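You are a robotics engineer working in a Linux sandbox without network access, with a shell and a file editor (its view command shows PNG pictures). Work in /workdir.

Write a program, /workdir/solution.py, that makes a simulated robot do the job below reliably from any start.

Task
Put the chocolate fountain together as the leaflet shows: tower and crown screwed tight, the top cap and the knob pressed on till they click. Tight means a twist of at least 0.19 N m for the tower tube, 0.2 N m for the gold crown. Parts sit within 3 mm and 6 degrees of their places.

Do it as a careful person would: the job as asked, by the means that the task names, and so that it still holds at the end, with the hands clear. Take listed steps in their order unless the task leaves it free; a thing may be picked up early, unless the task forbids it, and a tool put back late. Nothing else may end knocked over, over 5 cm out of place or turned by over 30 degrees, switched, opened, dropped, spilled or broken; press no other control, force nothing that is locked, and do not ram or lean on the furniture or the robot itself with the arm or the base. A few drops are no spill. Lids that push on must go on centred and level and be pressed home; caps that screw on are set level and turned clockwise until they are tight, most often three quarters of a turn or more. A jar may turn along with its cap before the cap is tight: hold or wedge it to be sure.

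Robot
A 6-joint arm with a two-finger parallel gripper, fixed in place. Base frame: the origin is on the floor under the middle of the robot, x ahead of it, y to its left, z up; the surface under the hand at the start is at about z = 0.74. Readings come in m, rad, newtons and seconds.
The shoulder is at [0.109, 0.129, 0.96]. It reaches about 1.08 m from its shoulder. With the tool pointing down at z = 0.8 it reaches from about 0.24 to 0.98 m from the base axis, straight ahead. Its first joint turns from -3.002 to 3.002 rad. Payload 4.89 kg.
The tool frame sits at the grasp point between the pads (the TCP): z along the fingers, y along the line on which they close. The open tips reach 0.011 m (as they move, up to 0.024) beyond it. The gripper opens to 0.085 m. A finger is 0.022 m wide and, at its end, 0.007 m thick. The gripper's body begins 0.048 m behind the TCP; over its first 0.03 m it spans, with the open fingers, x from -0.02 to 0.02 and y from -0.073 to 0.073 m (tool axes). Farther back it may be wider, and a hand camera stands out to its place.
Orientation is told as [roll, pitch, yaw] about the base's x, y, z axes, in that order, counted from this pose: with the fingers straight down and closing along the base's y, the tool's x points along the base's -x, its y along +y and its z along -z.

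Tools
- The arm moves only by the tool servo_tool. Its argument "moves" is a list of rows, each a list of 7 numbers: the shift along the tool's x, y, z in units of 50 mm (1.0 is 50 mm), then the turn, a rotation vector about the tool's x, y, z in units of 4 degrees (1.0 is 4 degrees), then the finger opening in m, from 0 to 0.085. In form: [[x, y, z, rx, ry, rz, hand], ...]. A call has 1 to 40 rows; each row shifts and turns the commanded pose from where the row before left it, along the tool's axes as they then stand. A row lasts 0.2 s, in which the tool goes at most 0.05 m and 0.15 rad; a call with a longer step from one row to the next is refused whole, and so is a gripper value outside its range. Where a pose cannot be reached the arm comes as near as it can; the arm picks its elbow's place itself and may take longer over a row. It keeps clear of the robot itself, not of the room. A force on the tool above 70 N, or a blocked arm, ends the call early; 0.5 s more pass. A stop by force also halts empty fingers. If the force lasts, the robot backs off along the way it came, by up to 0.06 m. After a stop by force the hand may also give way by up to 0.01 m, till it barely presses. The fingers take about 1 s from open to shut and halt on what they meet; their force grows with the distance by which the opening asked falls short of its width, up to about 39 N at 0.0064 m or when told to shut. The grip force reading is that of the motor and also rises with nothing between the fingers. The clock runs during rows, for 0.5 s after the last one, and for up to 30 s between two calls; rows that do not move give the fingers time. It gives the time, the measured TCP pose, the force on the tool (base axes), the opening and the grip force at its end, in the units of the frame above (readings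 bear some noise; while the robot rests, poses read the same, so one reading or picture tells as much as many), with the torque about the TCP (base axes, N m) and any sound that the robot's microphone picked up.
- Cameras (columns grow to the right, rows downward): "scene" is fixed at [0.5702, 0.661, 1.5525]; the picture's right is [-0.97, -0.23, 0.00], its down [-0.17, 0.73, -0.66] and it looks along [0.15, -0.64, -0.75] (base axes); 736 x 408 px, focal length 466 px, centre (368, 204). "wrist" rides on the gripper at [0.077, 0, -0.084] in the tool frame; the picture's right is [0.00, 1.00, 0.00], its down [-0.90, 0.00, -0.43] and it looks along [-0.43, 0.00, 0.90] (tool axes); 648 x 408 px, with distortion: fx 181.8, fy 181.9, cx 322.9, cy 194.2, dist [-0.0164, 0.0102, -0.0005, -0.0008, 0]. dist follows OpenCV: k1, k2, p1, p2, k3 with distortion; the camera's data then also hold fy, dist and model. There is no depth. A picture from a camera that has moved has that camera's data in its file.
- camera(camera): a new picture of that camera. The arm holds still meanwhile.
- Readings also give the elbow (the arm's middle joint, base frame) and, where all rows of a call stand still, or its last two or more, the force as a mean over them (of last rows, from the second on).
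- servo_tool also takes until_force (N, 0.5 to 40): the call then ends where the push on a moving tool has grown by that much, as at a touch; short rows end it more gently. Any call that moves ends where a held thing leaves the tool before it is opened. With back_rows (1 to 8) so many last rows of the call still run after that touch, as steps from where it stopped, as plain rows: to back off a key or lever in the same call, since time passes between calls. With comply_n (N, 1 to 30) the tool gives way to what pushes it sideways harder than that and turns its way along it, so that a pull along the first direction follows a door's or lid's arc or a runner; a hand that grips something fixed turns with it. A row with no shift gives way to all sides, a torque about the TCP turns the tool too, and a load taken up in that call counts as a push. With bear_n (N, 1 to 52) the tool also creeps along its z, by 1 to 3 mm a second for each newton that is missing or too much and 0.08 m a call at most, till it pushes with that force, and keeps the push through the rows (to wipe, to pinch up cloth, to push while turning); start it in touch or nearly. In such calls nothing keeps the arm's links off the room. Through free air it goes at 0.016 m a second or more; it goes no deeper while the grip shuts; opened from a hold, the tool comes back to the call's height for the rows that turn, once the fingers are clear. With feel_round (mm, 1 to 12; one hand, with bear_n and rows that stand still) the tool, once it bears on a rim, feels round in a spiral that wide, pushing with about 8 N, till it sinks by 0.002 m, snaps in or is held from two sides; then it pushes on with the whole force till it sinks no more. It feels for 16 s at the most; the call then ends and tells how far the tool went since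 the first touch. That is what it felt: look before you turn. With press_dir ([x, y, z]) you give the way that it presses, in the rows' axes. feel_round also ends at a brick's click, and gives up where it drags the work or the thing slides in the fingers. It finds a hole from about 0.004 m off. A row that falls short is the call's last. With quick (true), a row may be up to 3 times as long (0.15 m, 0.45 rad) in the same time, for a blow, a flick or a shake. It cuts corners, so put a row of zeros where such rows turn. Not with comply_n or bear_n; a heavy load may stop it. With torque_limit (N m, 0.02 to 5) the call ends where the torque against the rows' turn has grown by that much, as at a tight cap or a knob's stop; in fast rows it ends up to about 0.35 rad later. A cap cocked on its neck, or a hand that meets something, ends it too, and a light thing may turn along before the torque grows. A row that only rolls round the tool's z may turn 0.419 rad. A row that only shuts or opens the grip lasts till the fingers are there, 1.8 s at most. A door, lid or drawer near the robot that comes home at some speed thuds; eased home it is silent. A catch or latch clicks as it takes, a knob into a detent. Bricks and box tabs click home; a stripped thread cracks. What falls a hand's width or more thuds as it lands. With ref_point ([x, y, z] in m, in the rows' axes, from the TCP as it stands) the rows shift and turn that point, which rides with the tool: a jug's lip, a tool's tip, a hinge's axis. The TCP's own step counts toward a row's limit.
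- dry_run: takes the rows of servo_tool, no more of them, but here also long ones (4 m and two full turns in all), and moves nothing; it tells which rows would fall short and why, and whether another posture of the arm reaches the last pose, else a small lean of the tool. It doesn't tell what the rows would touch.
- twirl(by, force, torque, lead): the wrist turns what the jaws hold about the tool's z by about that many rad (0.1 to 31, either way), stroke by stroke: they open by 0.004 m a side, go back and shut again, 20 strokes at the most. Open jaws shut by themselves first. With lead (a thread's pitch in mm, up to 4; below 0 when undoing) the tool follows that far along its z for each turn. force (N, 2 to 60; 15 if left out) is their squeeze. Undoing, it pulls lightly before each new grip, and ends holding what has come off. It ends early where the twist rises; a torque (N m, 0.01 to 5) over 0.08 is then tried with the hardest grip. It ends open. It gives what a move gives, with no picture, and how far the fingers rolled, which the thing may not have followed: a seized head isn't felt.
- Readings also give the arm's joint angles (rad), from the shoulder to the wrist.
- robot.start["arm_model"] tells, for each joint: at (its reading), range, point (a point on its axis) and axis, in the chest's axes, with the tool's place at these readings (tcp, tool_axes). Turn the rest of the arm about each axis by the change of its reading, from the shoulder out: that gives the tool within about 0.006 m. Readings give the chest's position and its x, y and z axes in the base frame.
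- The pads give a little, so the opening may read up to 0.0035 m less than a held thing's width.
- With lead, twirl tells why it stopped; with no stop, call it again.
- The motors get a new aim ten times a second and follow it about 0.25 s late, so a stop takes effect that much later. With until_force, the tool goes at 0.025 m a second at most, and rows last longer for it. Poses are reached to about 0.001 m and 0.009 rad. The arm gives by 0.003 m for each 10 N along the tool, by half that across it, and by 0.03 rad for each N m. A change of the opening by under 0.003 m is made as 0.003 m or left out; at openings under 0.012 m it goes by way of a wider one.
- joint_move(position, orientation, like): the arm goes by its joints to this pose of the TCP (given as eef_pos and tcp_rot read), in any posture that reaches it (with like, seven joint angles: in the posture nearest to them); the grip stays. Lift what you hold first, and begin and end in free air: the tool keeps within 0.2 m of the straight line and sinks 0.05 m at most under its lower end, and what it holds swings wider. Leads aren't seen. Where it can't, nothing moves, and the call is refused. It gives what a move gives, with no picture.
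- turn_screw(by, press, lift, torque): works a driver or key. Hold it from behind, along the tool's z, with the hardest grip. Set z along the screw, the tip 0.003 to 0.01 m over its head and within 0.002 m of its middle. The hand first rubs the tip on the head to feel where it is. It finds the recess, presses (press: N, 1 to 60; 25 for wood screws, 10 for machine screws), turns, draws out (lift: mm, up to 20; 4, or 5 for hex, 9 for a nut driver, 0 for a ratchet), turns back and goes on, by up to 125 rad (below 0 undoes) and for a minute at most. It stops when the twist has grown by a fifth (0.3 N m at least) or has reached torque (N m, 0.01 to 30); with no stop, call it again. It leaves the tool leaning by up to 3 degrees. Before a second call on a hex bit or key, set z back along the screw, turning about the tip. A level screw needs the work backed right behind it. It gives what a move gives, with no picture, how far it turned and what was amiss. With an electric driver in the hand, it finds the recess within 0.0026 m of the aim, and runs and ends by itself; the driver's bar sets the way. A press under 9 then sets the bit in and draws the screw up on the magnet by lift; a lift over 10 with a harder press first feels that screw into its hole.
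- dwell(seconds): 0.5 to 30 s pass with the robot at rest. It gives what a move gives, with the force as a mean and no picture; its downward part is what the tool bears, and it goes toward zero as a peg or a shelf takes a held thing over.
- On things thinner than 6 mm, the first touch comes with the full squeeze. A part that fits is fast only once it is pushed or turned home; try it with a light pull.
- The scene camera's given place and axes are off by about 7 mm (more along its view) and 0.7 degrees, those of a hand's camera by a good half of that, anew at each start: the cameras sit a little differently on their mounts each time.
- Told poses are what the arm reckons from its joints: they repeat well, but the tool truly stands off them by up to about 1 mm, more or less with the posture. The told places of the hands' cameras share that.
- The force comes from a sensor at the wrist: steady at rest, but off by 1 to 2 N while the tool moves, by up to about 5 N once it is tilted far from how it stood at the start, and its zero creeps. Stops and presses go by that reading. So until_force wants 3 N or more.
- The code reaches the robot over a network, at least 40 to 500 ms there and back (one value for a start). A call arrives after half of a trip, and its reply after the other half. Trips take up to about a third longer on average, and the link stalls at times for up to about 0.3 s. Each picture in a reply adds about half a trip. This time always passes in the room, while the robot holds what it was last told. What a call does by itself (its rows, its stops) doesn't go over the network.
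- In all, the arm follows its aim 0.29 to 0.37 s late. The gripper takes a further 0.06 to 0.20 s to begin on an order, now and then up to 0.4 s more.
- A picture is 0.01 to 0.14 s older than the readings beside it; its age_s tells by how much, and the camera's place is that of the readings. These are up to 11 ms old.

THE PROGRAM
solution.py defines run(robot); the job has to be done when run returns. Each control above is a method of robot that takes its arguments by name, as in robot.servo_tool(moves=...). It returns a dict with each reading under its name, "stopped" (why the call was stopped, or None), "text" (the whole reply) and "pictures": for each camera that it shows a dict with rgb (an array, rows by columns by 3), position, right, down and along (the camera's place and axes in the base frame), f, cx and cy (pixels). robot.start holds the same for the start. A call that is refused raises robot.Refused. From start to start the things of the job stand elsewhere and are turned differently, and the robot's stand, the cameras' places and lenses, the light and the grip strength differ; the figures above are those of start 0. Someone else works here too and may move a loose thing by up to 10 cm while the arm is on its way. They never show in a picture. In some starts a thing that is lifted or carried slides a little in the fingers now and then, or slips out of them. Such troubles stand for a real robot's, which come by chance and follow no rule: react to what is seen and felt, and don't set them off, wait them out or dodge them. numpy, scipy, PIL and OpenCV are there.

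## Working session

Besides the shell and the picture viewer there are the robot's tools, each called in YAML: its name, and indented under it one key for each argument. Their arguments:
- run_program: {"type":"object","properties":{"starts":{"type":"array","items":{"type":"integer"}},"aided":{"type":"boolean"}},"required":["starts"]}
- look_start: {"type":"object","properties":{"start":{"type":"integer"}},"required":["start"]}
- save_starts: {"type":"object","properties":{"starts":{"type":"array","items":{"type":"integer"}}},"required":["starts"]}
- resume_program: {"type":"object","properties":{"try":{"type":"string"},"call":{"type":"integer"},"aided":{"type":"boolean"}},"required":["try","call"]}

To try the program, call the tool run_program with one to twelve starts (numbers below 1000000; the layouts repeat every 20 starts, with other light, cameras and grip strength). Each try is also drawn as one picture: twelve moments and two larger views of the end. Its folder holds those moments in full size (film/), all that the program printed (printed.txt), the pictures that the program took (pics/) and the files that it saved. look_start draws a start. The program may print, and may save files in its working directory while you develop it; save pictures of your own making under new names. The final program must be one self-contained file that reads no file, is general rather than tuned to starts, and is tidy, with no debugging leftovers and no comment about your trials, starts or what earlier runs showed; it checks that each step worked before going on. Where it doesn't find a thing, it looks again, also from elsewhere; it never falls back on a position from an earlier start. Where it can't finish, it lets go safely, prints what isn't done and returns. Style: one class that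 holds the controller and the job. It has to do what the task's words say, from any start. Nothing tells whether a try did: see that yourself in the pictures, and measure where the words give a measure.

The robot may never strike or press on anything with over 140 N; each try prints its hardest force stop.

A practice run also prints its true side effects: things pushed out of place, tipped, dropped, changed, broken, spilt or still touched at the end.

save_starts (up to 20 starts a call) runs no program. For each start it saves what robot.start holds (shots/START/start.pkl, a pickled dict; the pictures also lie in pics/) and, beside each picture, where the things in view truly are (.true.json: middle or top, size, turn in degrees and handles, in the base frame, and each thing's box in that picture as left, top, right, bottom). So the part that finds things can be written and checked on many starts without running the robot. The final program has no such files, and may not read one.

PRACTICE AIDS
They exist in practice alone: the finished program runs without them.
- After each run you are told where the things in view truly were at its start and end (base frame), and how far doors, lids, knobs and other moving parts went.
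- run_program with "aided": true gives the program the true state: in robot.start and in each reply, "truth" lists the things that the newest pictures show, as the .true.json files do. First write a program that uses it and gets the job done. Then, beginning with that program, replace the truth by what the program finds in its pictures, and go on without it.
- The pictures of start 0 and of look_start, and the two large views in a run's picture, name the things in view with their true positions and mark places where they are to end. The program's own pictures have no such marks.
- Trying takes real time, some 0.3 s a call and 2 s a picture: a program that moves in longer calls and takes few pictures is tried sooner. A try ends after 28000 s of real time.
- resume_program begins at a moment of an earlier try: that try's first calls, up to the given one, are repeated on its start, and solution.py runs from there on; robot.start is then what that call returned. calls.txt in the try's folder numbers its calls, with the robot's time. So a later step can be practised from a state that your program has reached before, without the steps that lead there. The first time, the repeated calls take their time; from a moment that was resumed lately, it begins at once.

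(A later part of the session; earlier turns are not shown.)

View /tmp/v/a.png

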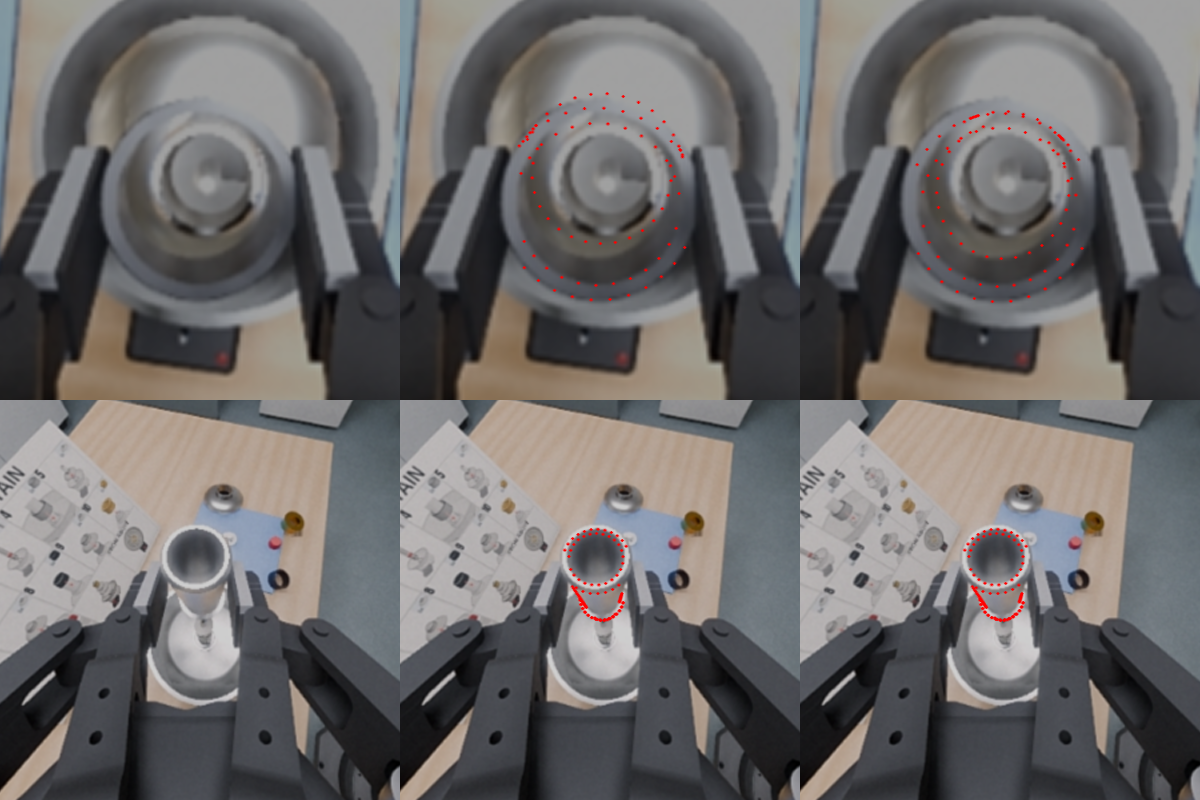

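run_program:
  starts: [152,153,154,155,156,157,158,159,166,167,164,171]
  aided: true

```text
start 152: the program ran to its end; ended at 791 s after 469 calls; force stops 0; side effects: none; picture: runs/046_start152/film.png
truly, at the start (base frame, m): fountain base middle [0.743, -0.086, 0.789], turned -92.0 degrees; auger middle [0.849, 0.093, 0.837], turned -85.0 degrees; pierced guard ring middle [0.778, 0.087, 0.761], turned -85.0 degrees; large fountain tier middle [0.854, 0.299, 0.762], turned 107.0 degrees; black spacer middle [0.706, 0.121, 0.759], turned 87.0 degrees; middle fountain tier middle [0.838, -0.365, 0.765], turned -91.0 degrees; black spacer middle [0.669, -0.428, 0.755], turned 43.0 degrees; small fountain tier middle [0.708, 0.221, 0.765], turned -47.0 degrees; tower tube middle [0.852, -0.263, 0.834], turned -91.0 degrees; gold crown middle [0.916, -0.242, 0.758], turned -12.0 degrees; white top cap middle [0.731, -0.327, 0.761], turned -91.0 degrees; red knob middle [0.864, -0.452, 0.749], turned -1.0 degrees
truly, at the end (base frame, m): fountain base middle [0.743, -0.086, 0.789], turned -92.0 degrees; large fountain tier middle [0.773, -0.087, 0.863], turned 71.0 degrees; middle fountain tier middle [0.773, -0.086, 0.905], turned -81.0 degrees; small fountain tier middle [0.773, -0.086, 0.947], turned -74.0 degrees; gold crown middle [0.772, -0.086, 0.977], turned 165.0 degrees; white top cap middle [0.772, -0.086, 0.997], turned -59.0 degrees; red knob middle [0.645, -0.083, 0.78], turned 26.0 degrees; blue tier board middle [0.784, 0.163, 0.751], turned -85.0 degrees
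done 11 t 790.3

start 153: the program ran to its end; ended at 661 s after 333 calls; force stops 0; side effects: none; picture: runs/046_start153/film.png
truly, at the start (base frame, m): fountain base middle [0.422, -0.693, 0.789], turned -137.0 degrees; auger middle [0.574, -0.629, 0.837], turned -135.0 degrees; pierced guard ring middle [0.539, -0.532, 0.761], turned 107.0 degrees; large fountain tier middle [0.716, -0.496, 0.763], turned -168.0 degrees; black spacer middle [0.451, -0.511, 0.759], turned 152.0 degrees; middle fountain tier middle [0.254, -0.968, 0.764], turned 172.0 degrees; black spacer middle [0.248, -0.722, 0.757], turned -111.0 degrees; small fountain tier middle [0.55, -0.375, 0.762], turned 135.0 degrees; tower tube middle [0.344, -0.858, 0.834], turned -135.0 degrees; gold crown middle [0.293, -0.807, 0.761], turned -135.0 degrees; white top cap middle [0.197, -0.826, 0.761], turned 48.0 degrees; red knob middle [0.125, -0.846, 0.757], turned 53.0 degrees
truly, at the end (base frame, m): fountain base middle [0.422, -0.693, 0.789], turned -137.0 degrees; auger middle [0.441, -0.715, 0.891], turned -138.0 degrees; large fountain tier middle [0.442, -0.716, 0.863], turned 169.0 degrees; middle fountain tier middle [0.442, -0.716, 0.905], turned -172.0 degrees; small fountain tier middle [0.442, -0.715, 0.947], turned 109.0 degrees; gold crown middle [0.442, -0.715, 0.977], turned 51.0 degrees; white top cap middle [0.442, -0.715, 0.997], turned 68.0 degrees; red knob middle [0.355, -0.621, 0.78], turned 81.0 degrees; blue peg board middle [0.258, -0.86, 0.752], turned -135.0 degrees; fountain leaflet middle [0.6, -0.935, 0.873], turned -143.0 degrees; blue tier board middle [0.584, -0.533, 0.751], turned -135.0 degrees
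done 11 t 660.4

start 154: the program ran to its end; ended at 713 s after 362 calls; force stops 0; side effects: none; picture: runs/046_start154/film.png
truly, at the start (base frame, m): fountain base middle [0.491, -0.639, 0.789], turned -132.0 degrees; auger middle [0.676, -0.541, 0.837], turned -134.0 degrees; pierced guard ring middle [0.612, -0.505, 0.761], turned 35.0 degrees; large fountain tier middle [0.76, -0.454, 0.765], turned -56.0 degrees; black spacer middle [0.549, -0.393, 0.756], turned -115.0 degrees; middle fountain tier middle [0.288, -0.924, 0.763], turned -8.0 degrees; black spacer middle [0.291, -0.663, 0.756], turned -117.0 degrees; small fountain tier middle [0.679, -0.321, 0.765], turned 172.0 degrees; tower tube middle [0.24, -0.712, 0.765], turned 152.0 degrees; gold crown middle [0.37, -0.74, 0.761], turned -137.0 degrees; white top cap middle [0.331, -0.797, 0.761], turned -172.0 degrees; red knob middle [0.257, -0.806, 0.757], turned -50.0 degrees
truly, at the end (base frame, m): fountain base middle [0.491, -0.639, 0.789], turned -132.0 degrees; pierced guard ring middle [0.513, -0.658, 0.815], turned 23.0 degrees; large fountain tier middle [0.514, -0.659, 0.863], turned -86.0 degrees; middle fountain tier middle [0.514, -0.658, 0.905], turned 8.0 degrees; small fountain tier middle [0.513, -0.658, 0.947], turned 143.0 degrees; gold crown middle [0.514, -0.658, 0.977], turned 45.0 degrees; white top cap middle [0.514, -0.658, 0.997], turned -148.0 degrees; red knob middle [0.418, -0.573, 0.78], turned -31.0 degrees; blue peg board middle [0.333, -0.791, 0.752], turned -137.0 degrees
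slipped cap
done 11 t 712.5

start 155: the program ran to its end; ended at 740 s after 366 calls; force stops 0; side effects: none; picture: runs/046_start155/film.png
truly, at the start (base frame, m): fountain base middle [0.46, -0.656, 0.789], turned -134.0 degrees; auger middle [0.631, -0.592, 0.837], turned -130.0 degrees; pierced guard ring middle [0.576, -0.545, 0.761], turned -130.0 degrees; large fountain tier middle [0.696, -0.496, 0.765], turned -130.0 degrees; black spacer middle [0.51, -0.447, 0.758], turned 58.0 degrees; middle fountain tier middle [0.256, -0.955, 0.763], turned 118.0 degrees; black spacer middle [0.302, -0.702, 0.759], turned 7.0 degrees; small fountain tier middle [0.58, -0.359, 0.764], turned 100.0 degrees; tower tube middle [0.421, -0.857, 0.765], turned -116.0 degrees; gold crown middle [0.328, -0.772, 0.761], turned -135.0 degrees; white top cap middle [0.144, -0.837, 0.754], turned -123.0 degrees; red knob middle [0.342, -0.872, 0.757], turned -81.0 degrees
truly, at the end (base frame, m): fountain base middle [0.46, -0.656, 0.789], turned -134.0 degrees; auger middle [0.481, -0.677, 0.891], turned -134.0 degrees; large fountain tier middle [0.482, -0.677, 0.863], turned -140.0 degrees; middle fountain tier middle [0.482, -0.677, 0.905], turned 134.0 degrees; small fountain tier middle [0.481, -0.677, 0.947], turned 80.0 degrees; gold crown middle [0.481, -0.677, 0.977], turned 54.0 degrees; white top cap middle [0.481, -0.677, 0.997], turned -100.0 degrees; red knob middle [0.39, -0.588, 0.78], turned -59.0 degrees; blue peg board middle [0.293, -0.824, 0.752], turned -135.0 degrees; fountain leaflet middle [0.564, -0.941, 0.873], turned -132.0 degrees; blue tier board middle [0.634, -0.496, 0.751], turned -130.0 degrees
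done 11 t 739.7

start 156: the program ran to its end; ended at 872 s after 398 calls; force stops 0; side effects: none; picture: runs/046_start156/film.png
truly, at the start (base frame, m): fountain base middle [0.742, -0.24, 0.789], turned -90.0 degrees; auger middle [0.85, -0.089, 0.837], turned -90.0 degrees; pierced guard ring middle [0.715, -0.07, 0.761], turned 20.0 degrees; large fountain tier middle [0.838, 0.026, 0.765], turned -90.0 degrees; black spacer middle [0.921, -0.105, 0.756], turned 150.0 degrees; middle fountain tier middle [0.845, -0.579, 0.765], turned 108.0 degrees; black spacer middle [0.667, -0.446, 0.756], turned 59.0 degrees; small fountain tier middle [0.665, 0.029, 0.764], turned 66.0 degrees; tower tube middle [0.699, -0.386, 0.764], turned 109.0 degrees; gold crown middle [0.778, -0.414, 0.761], turned -90.0 degrees; white top cap middle [0.727, -0.502, 0.761], turned -82.0 degrees; red knob middle [0.749, -0.53, 0.757], turned 158.0 degrees
truly, at the end (base frame, m): fountain base middle [0.742, -0.24, 0.789], turned -90.0 degrees; large fountain tier middle [0.771, -0.241, 0.863], turned -106.0 degrees; middle fountain tier middle [0.772, -0.24, 0.905], turned 120.0 degrees; small fountain tier middle [0.772, -0.239, 0.947], turned 44.0 degrees; gold crown middle [0.772, -0.24, 0.977], turned 89.0 degrees; white top cap middle [0.772, -0.24, 0.997], turned -65.0 degrees; red knob middle [0.644, -0.24, 0.78], turned -171.0 degrees; blue peg board middle [0.79, -0.476, 0.752], turned -90.0 degrees
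slipped guard
done 11 t 871.1

start 157: the program ran to its end; ended at 1142 s after 646 calls; force stops 8, the hardest at 98 N; side effects: fo parts tipped; fo base on the floor; fo parts on the floor; fo middle on the floor; fo spacer1 on the floor; fo crown on the floor; picture: runs/046_start157/film.png
truly, at the start (base frame, m): fountain base middle [0.433, -0.57, 0.789], turned -136.0 degrees; auger middle [0.6, -0.512, 0.837], turned -140.0 degrees; pierced guard ring middle [0.554, -0.457, 0.761], turned -140.0 degrees; large fountain tier middle [0.681, -0.429, 0.765], turned -140.0 degrees; black spacer middle [0.522, -0.395, 0.759], turned -140.0 degrees; middle fountain tier middle [0.208, -0.823, 0.764], turned 134.0 degrees; black spacer middle [0.206, -0.694, 0.759], turned 19.0 degrees; small fountain tier middle [0.614, -0.248, 0.762], turned 50.0 degrees; tower tube middle [0.422, -0.758, 0.764], turned -82.0 degrees; gold crown middle [0.328, -0.701, 0.761], turned -135.0 degrees; white top cap middle [0.354, -0.8, 0.761], turned -47.0 degrees; red knob middle [0.26, -0.894, 0.749], turned 129.0 degrees; blue tier board middle [0.619, -0.418, 0.751], turned -140.0 degrees
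truly, at the end (base frame, m): fountain base middle [-0.2, -0.493, 0.049], turned 140.0 degrees; pierced guard ring middle [0.501, -0.602, 0.753], turned -164.0 degrees; large fountain tier middle [0.681, -0.429, 0.765], turned -141.0 degrees; black spacer middle [0.523, -0.394, 0.759], turned -141.0 degrees; small fountain tier middle [0.615, -0.248, 0.762], turned 51.0 degrees; red knob middle [0.143, -0.958, 0.749], turned -179.0 degrees
slipped guard
slipped guard
Stopped: the guard was not found. Not put on: guard, large tier, lower spacer, middle tier, upper spacer, small tier, crown, cap, knob.
done 2 t 1141.2

start 158: the program ran to its end; ended at 640 s after 338 calls; force stops 0; side effects: none; picture: runs/046_start158/film.png
truly, at the start (base frame, m): fountain base middle [0.401, -0.535, 0.789], turned -134.0 degrees; auger middle [0.595, -0.476, 0.837], turned -137.0 degrees; pierced guard ring middle [0.546, -0.423, 0.761], turned -137.0 degrees; large fountain tier middle [0.671, -0.388, 0.765], turned -137.0 degrees; black spacer middle [0.511, -0.323, 0.759], turned -121.0 degrees; middle fountain tier middle [0.247, -0.831, 0.764], turned 46.0 degrees; black spacer middle [0.245, -0.618, 0.759], turned -135.0 degrees; small fountain tier middle [0.6, -0.282, 0.765], turned 137.0 degrees; tower tube middle [0.426, -0.749, 0.76], turned -15.0 degrees; gold crown middle [0.293, -0.666, 0.761], turned -135.0 degrees; white top cap middle [0.166, -0.755, 0.761], turned 136.0 degrees; red knob middle [0.127, -0.703, 0.757], turned 154.0 degrees; blue peg board middle [0.258, -0.718, 0.752], turned -135.0 degrees; blue tier board middle [0.609, -0.381, 0.751], turned -137.0 degrees
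truly, at the end (base frame, m): fountain base middle [0.401, -0.535, 0.789], turned -134.0 degrees; auger middle [0.422, -0.556, 0.891], turned -134.0 degrees; pierced guard ring middle [0.421, -0.556, 0.815], turned -154.0 degrees; large fountain tier middle [0.423, -0.556, 0.863], turned -168.0 degrees; middle fountain tier middle [0.422, -0.556, 0.905], turned 60.0 degrees; small fountain tier middle [0.422, -0.556, 0.947], turned 107.0 degrees; gold crown middle [0.422, -0.556, 0.977], turned 46.0 degrees; white top cap middle [0.422, -0.556, 0.997], turned 159.0 degrees; red knob middle [0.33, -0.466, 0.78], turned -176.0 degrees; blue peg board middle [0.258, -0.718, 0.752], turned -135.0 degrees
slipped tube
done 11 t 640.0

start 159: the program ran to its end; ended at 782 s after 358 calls; force stops 0; side effects: none; picture: runs/046_start159/film.png
truly, at the start (base frame, m): fountain base middle [0.52, -0.646, 0.789], turned -133.0 degrees; auger middle [0.692, -0.59, 0.837], turned -134.0 degrees; pierced guard ring middle [0.64, -0.54, 0.761], turned -134.0 degrees; large fountain tier middle [0.805, -0.473, 0.765], turned 122.0 degrees; black spacer middle [0.555, -0.454, 0.756], turned 154.0 degrees; middle fountain tier middle [0.354, -0.909, 0.765], turned 22.0 degrees; black spacer middle [0.36, -0.697, 0.759], turned 59.0 degrees; small fountain tier middle [0.661, -0.346, 0.763], turned 80.0 degrees; tower tube middle [0.504, -0.833, 0.764], turned -32.0 degrees; gold crown middle [0.399, -0.773, 0.761], turned -135.0 degrees; white top cap middle [0.306, -0.799, 0.761], turned -45.0 degrees; red knob middle [0.252, -0.81, 0.757], turned -48.0 degrees
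truly, at the end (base frame, m): fountain base middle [0.521, -0.646, 0.789], turned -133.0 degrees; large fountain tier middle [0.542, -0.665, 0.863], turned 92.0 degrees; middle fountain tier middle [0.542, -0.667, 0.905], turned 32.0 degrees; small fountain tier middle [0.542, -0.666, 0.947], turned 57.0 degrees; gold crown middle [0.542, -0.666, 0.977], turned 46.0 degrees; white top cap middle [0.542, -0.666, 0.997], turned -28.0 degrees; red knob middle [0.449, -0.578, 0.78], turned -31.0 degrees; blue peg board middle [0.365, -0.827, 0.752], turned -135.0 degrees
slipped tube
done 11 t 780.9

start 166: the program ran to its end; ended at 1218 s after 619 calls; force stops 0; side effects: none; picture: runs/046_start166/film.png
truly, at the start (base frame, m): fountain base middle [0.77, -0.1, 0.789], turned -90.0 degrees; auger middle [0.85, 0.061, 0.837], turned -90.0 degrees; pierced guard ring middle [0.778, 0.061, 0.761], turned -90.0 degrees; large fountain tier middle [0.865, 0.193, 0.765], turned 45.0 degrees; black spacer middle [0.922, 0.036, 0.756], turned -95.0 degrees; middle fountain tier middle [0.807, -0.425, 0.765], turned -92.0 degrees; black spacer middle [0.9, -0.246, 0.756], turned -117.0 degrees; small fountain tier middle [0.703, 0.18, 0.765], turned 37.0 degrees; tower tube middle [0.687, -0.269, 0.767], turned -113.0 degrees; gold crown middle [0.785, -0.248, 0.761], turned 86.0 degrees; white top cap middle [0.718, -0.338, 0.761], turned -91.0 degrees; red knob middle [0.687, -0.412, 0.757], turned -64.0 degrees
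truly, at the end (base frame, m): fountain base middle [0.77, -0.1, 0.789], turned -90.0 degrees; auger middle [0.8, -0.101, 0.891], turned 0.0 degrees; large fountain tier middle [0.8, -0.1, 0.863], turned 21.0 degrees; middle fountain tier middle [0.8, -0.1, 0.905], turned -70.0 degrees; small fountain tier middle [0.799, -0.1, 0.947], turned 14.0 degrees; gold crown middle [0.8, -0.1, 0.977], turned -86.0 degrees; white top cap middle [0.8, -0.1, 0.997], turned -69.0 degrees; red knob middle [0.672, -0.1, 0.78], turned -34.0 degrees; blue peg board middle [0.778, -0.334, 0.752], turned -91.0 degrees; fountain leaflet middle [1.079, -0.093, 0.873], turned -89.0 degrees
slipped auger
done 11 t 1216.9

start 167: the program ran to its end; ended at 681 s after 362 calls; force stops 0; side effects: none; picture: runs/046_start167/film.png
truly, at the start (base frame, m): fountain base middle [0.403, -0.615, 0.789], turned -135.0 degrees; auger middle [0.591, -0.544, 0.837], turned -130.0 degrees; pierced guard ring middle [0.536, -0.498, 0.761], turned -130.0 degrees; large fountain tier middle [0.681, -0.433, 0.765], turned 38.0 degrees; black spacer middle [0.429, -0.446, 0.756], turned -140.0 degrees; middle fountain tier middle [0.263, -0.851, 0.765], turned -135.0 degrees; black spacer middle [0.242, -0.642, 0.756], turned 140.0 degrees; small fountain tier middle [0.501, -0.357, 0.764], turned -12.0 degrees; tower tube middle [0.403, -0.761, 0.76], turned 40.0 degrees; gold crown middle [0.293, -0.737, 0.761], turned -135.0 degrees; white top cap middle [0.225, -0.759, 0.761], turned -12.0 degrees; red knob middle [0.141, -0.787, 0.757], turned 70.0 degrees; blue peg board middle [0.258, -0.789, 0.752], turned -135.0 degrees
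truly, at the end (base frame, m): fountain base middle [0.403, -0.615, 0.789], turned -135.0 degrees; auger middle [0.424, -0.636, 0.891], turned -134.0 degrees; large fountain tier middle [0.424, -0.637, 0.863], turned 7.0 degrees; middle fountain tier middle [0.424, -0.636, 0.905], turned -122.0 degrees; small fountain tier middle [0.425, -0.637, 0.947], turned -32.0 degrees; gold crown middle [0.424, -0.636, 0.977], turned 43.0 degrees; white top cap middle [0.424, -0.636, 0.997], turned 3.0 degrees; red knob middle [0.334, -0.546, 0.78], turned 85.0 degrees; blue peg board middle [0.258, -0.789, 0.752], turned -135.0 degrees; fountain leaflet middle [0.594, -0.858, 0.873], turned -131.0 degrees; blue tier board middle [0.593, -0.448, 0.751], turned -130.0 degrees
done 11 t 681.2

start 164: the program ran to its end; ended at 857 s after 467 calls; force stops 0; side effects: none; picture: runs/046_start164/film.png
truly, at the start (base frame, m): fountain base middle [0.331, -0.678, 0.789], turned -133.0 degrees; auger middle [0.529, -0.614, 0.837], turned -132.0 degrees; pierced guard ring middle [0.452, -0.562, 0.761], turned -48.0 degrees; large fountain tier middle [0.653, -0.501, 0.763], turned -104.0 degrees; black spacer middle [0.409, -0.497, 0.759], turned -13.0 degrees; middle fountain tier middle [0.146, -0.983, 0.763], turned -77.0 degrees; black spacer middle [0.154, -0.731, 0.758], turned -109.0 degrees; small fountain tier middle [0.49, -0.393, 0.765], turned 164.0 degrees; tower tube middle [0.318, -0.911, 0.763], turned -69.0 degrees; gold crown middle [0.042, -0.832, 0.758], turned -136.0 degrees; white top cap middle [0.197, -0.869, 0.761], turned 123.0 degrees; red knob middle [0.108, -0.808, 0.757], turned -124.0 degrees; blue tier board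 middle [0.535, -0.518, 0.751], turned -132.0 degrees
truly, at the end (base frame, m): fountain base middle [0.31, -0.623, 0.789], turned -128.0 degrees; large fountain tier middle [0.333, -0.642, 0.863], turned -129.0 degrees; middle fountain tier middle [0.333, -0.642, 0.905], turned -59.0 degrees; small fountain tier middle [0.333, -0.642, 0.947], turned 146.0 degrees; gold crown middle [0.333, -0.642, 0.977], turned 94.0 degrees; white top cap middle [0.333, -0.642, 0.997], turned 136.0 degrees; red knob middle [0.232, -0.563, 0.78], turned -109.0 degrees; blue tier board middle [0.535, -0.518, 0.751], turned -132.0 degrees
slipped guard
slipped crown
slipped cap
The bowl is not back in its place.
done 11 t 857.0

start 171: the program ran to its end; ended at 895 s after 423 calls; force stops 0; side effects: none; picture: runs/046_start171/film.png
truly, at the start (base frame, m): fountain base middle [0.876, -0.253, 0.789], turned 92.0 degrees; auger middle [0.751, -0.427, 0.837], turned 89.0 degrees; pierced guard ring middle [0.874, -0.428, 0.761], turned 71.0 degrees; large fountain tier middle [0.698, -0.605, 0.762], turned -123.0 degrees; black spacer middle [0.692, -0.399, 0.756], turned 172.0 degrees; middle fountain tier middle [0.74, 0.005, 0.765], turned 91.0 degrees; black spacer middle [0.919, 0.049, 0.759], turned 78.0 degrees; small fountain tier middle [0.938, -0.532, 0.764], turned 3.0 degrees; tower tube middle [0.639, -0.113, 0.76], turned 2.0 degrees; gold crown middle [0.806, -0.095, 0.761], turned 84.0 degrees; white top cap middle [0.831, -0.014, 0.761], turned 62.0 degrees; red knob middle [0.83, 0.103, 0.749], turned -35.0 degrees; fountain leaflet middle [0.531, -0.253, 0.873], turned 94.0 degrees; blue peg board middle [0.81, -0.024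, 0.752], turned 90.0 degrees
truly, at the end (base frame, m): fountain base middle [0.871, -0.241, 0.789], turned 98.0 degrees; large fountain tier middle [0.842, -0.245, 0.863], turned -93.0 degrees; middle fountain tier middle [0.842, -0.245, 0.905], turned 22.0 degrees; small fountain tier middle [0.842, -0.245, 0.947], turned 16.0 degrees; gold crown middle [0.842, -0.245, 0.977], turned -58.0 degrees; white top cap middle [0.842, -0.245, 0.997], turned 54.0 degrees; red knob middle [0.969, -0.228, 0.78], turned -127.0 degrees; fountain leaflet middle [0.533, -0.245, 0.873], turned 93.0 degrees; blue peg board middle [0.81, -0.024, 0.752], turned 90.0 degrees; blue tier board middle [0.809, -0.503, 0.751], turned 89.0 degrees
done 11 t 895.0
```

```bash
cd /workdir && sed -n '/GUARD/,$p' runs/046_start157/log.txt | cut -c1-230 | awk '!/poke/ || n++%6==0' | head -70
```

```text
 258 GUARD v27 inspect S0.50 trust 1.11 err [-224.8 -245.     9. ] tilt 29.7/0
 266 standoff 0.22 of 0.50
 275 > pick guard p[0.3293, -0.707, 0.7908] F[-0.3, 0.1, 0.7] w0.0132 ['mean force: [-0.92, -0.09, 4.82]', 'stopped in row 1: the held thing left the tool; the commanded pose is now the measured one']
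 278 NOT PICKED lean -45 w 0.0760 fall 0 c1.3 slack 0
 284 GUARD v30 inspect S0.47 trust 1.04 err [-218.5 -224.2    4.4] tilt 20.4/0
 290 standoff 0.12 of 0.47
 290 NOT PICKED lean -45 w 0.0760 fall 0 c1.2 slack 0
 297 GUARD v33 inspect S0.54 trust 1.19 err [-218.9 -225.7    4.1] tilt 10.1/0
 304 standoff 0.42 of 0.54
 316 picked lean -45 w 0.0508 fall 0 c1.6 slack 0
 320 kept 0.43 err [ -99.8 -132.7  244.2] tilt 0.6/0 slid 0.43 x0.00 err [ -99.8 -132.7  244.2] tilt 0.6/0
 320 bowl 0.47 n 120 moved [ 0.1 -0.4  0.3]
 325 guard short 177.8 poke [0. 0.]
 347 guard short 167.3 poke [ 0.8 -1.4]
 369 guard short 166.4 poke [-2.8  1.6]
 391 guard short 165.7 poke [ 2.8 -1.6]
 413 guard short 167.4 poke [-1.8  4.4]
 435 guard short 162.9 poke [-1.8 -4.4]
 452 kept -0.01 err [ -99.4 -134.2  242.9] tilt 1.4/0 slid 0.58 x0.75 err [-101.2 -133.1  230.2] tilt 10.7/0
 465 FOLLOW BASE 0.62 [-0.  -0.7  0. ]
 476 guard short 139.9 poke [1.6 0. ]
 498 guard short 134.6 poke [3.2 0. ]
 519 guard short 133.2 poke [-3.2  0. ]
 541 guard short 133.1 poke [4.8 0. ]
 563 guard short 133.1 poke [-3.4  3.4]
 584 guard short 133.0 poke [-0.  -4.8]
 597 PARK guard
 600 > carry guard p[0.2581, -0.7325, 0.9371] F[0.4, 3.7, 0.2] w0.0 ['stopped in row 12: the held thing left the tool; the commanded pose is now the measured one']
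 600 SLIPPED guard at [ -26. -240.  168.]
 610 TRAVEL FAILED locate guard
 612 > locate guard p[0.2708, -0.7159, 0.8319] F[2.0, 3.0, 3.4] w0.0855 ['stopped in row 3: the held thing left the tool; the commanded pose is now the measured one']
 612 TRAVEL FAILED locate guard
 620 GUARD v41 inspect S0.18 trust 0.08 err [-287.4 -287.9   23.7] tilt 89.2/0
 626 GUARD v43 inspect S0.25 trust 0.00 err [-325.3 -313.3    9.9] tilt 89.1/0
 659 GUARD v53 inspect S0.72 trust 1.59 err [-0.1  0.8 -0.3] tilt 0.9/0
 665 standoff 0.64 of 0.72
 676 > pick guard p[0.5534, -0.4487, 0.8122] F[0.6, 3.5, -1.2] w0.0244 ['stopped in row 3: the held thing left the tool; the commanded pose is now the measured one']
 676 SLIPPED guard at [-29. 166.  48.]
 686 GUARD v56 inspect S0.66 trust 1.47 err [ 0.4  0.1 -0.1] tilt 1.0/0
 694 standoff 0.55 of 0.66
 706 picked lean -45 w 0.0508 fall 0 c3.3 slack 0
 710 kept 0.68 err [-0.1  0.4 -0.3] tilt 1.5/1 slid 0.68 x0.00 err [-0.1  0.4 -0.3] tilt 1.5/1
 710 bowl 0.08 n 117 moved [ 4.8 -3.8  0.2]
 723 FOLLOW BASE 0.09 [ 40.  -62.1  -0. ]
 742 confirm 0.05 at 3, high 0.19 at 180
 746 confirm -0.02 at -2, high 0.17 at 83
 746 NOT CONFIRMED
 754 GUARD v65 inspect S0.55 trust 0.00 err [-5.4  4.1 28.3] tilt 11.2/0
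 762 GUARD v67 inspect S0.44 trust 0.00 err [-4.   0.9 25.7] tilt 11.5/0
 768 GUARD v69 inspect S0.44 trust 0.00 err [-33.5 165.   11.7] tilt 76.3/0
 798 GUARD v79 inspect S0.23 trust 0.01 err [-335.1 -246.6   14.3] tilt 92.2/0
 801 > locate guard p[0.2077, -0.7232, 0.8378] F[-12.1, -11.8, 9.3] w0.086 ['heard: thud']
 803 TRAVEL FAILED locate guard
 805 TRAVEL FAILED locate guard
 806 > locate guard p[0.248, -0.6372, 0.8116] F[-9.9, -0.4, 9.0] w0.0853 ['stopped in row 2: the force on the tool passed its limit at 75 N (the readings are from after the stop); the c']
 806 TRAVEL FAILED locate guard
 810 GUARD v81 inspect S0.28 trust 0.31 err [-341.2  -54.1    9.1] tilt 90.8/0
 818 TRAVEL FAILED locate guard
 855 TRAVEL FAILED locate guard
 859 GUARD v92 inspect S0.42 trust 0.73 err [-458.9  -88.     9.2] tilt 92.5/0
 871 GUARD v94 inspect S0.35 trust 0.00 err [-83.8  23.   35.5] tilt 30.5/0
 877 standoff 0.34 of 0.42
 887 NOT PICKED lean -45 w 0.0769 fall 0 c2.0 slack 0
 891 GUARD v97 inspect S0.33 trust 0.73 err [-447.6  -96.3    1.2] tilt 7.0/0
 898 GUARD v99 inspect S0.41 trust 0.92 err [-440.8  -96.8   12.4] tilt 85.3/0
 905 GUARD v101 inspect S0.39 trust 0.87 err [-450.1  -94.3   14.2] tilt 93.9/0
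 939 GUARD v111 inspect S0.23 trust 0.43 err [-4.295e+02 -2.425e+02 -3.000e-01] tilt 2.1/0
 976 > locate guard p[0.4122, -0.4119, 0.9316] F[-4.1, 3.6, 4.0] w0.0864 ['stopped in row 4: the force on the tool passed its limit at 76 N (the readings are from after the stop); the c']
 976 TRAVEL FAILED locate guard
 978 > locate guard p[0.4112, -0.4126, 0.9305] F[-3.1, 2.0, 3.5] w0.0864 ['stopped in row 3: the force on the tool passed its limit at 75 N (the readings are from after the stop); the c']
```

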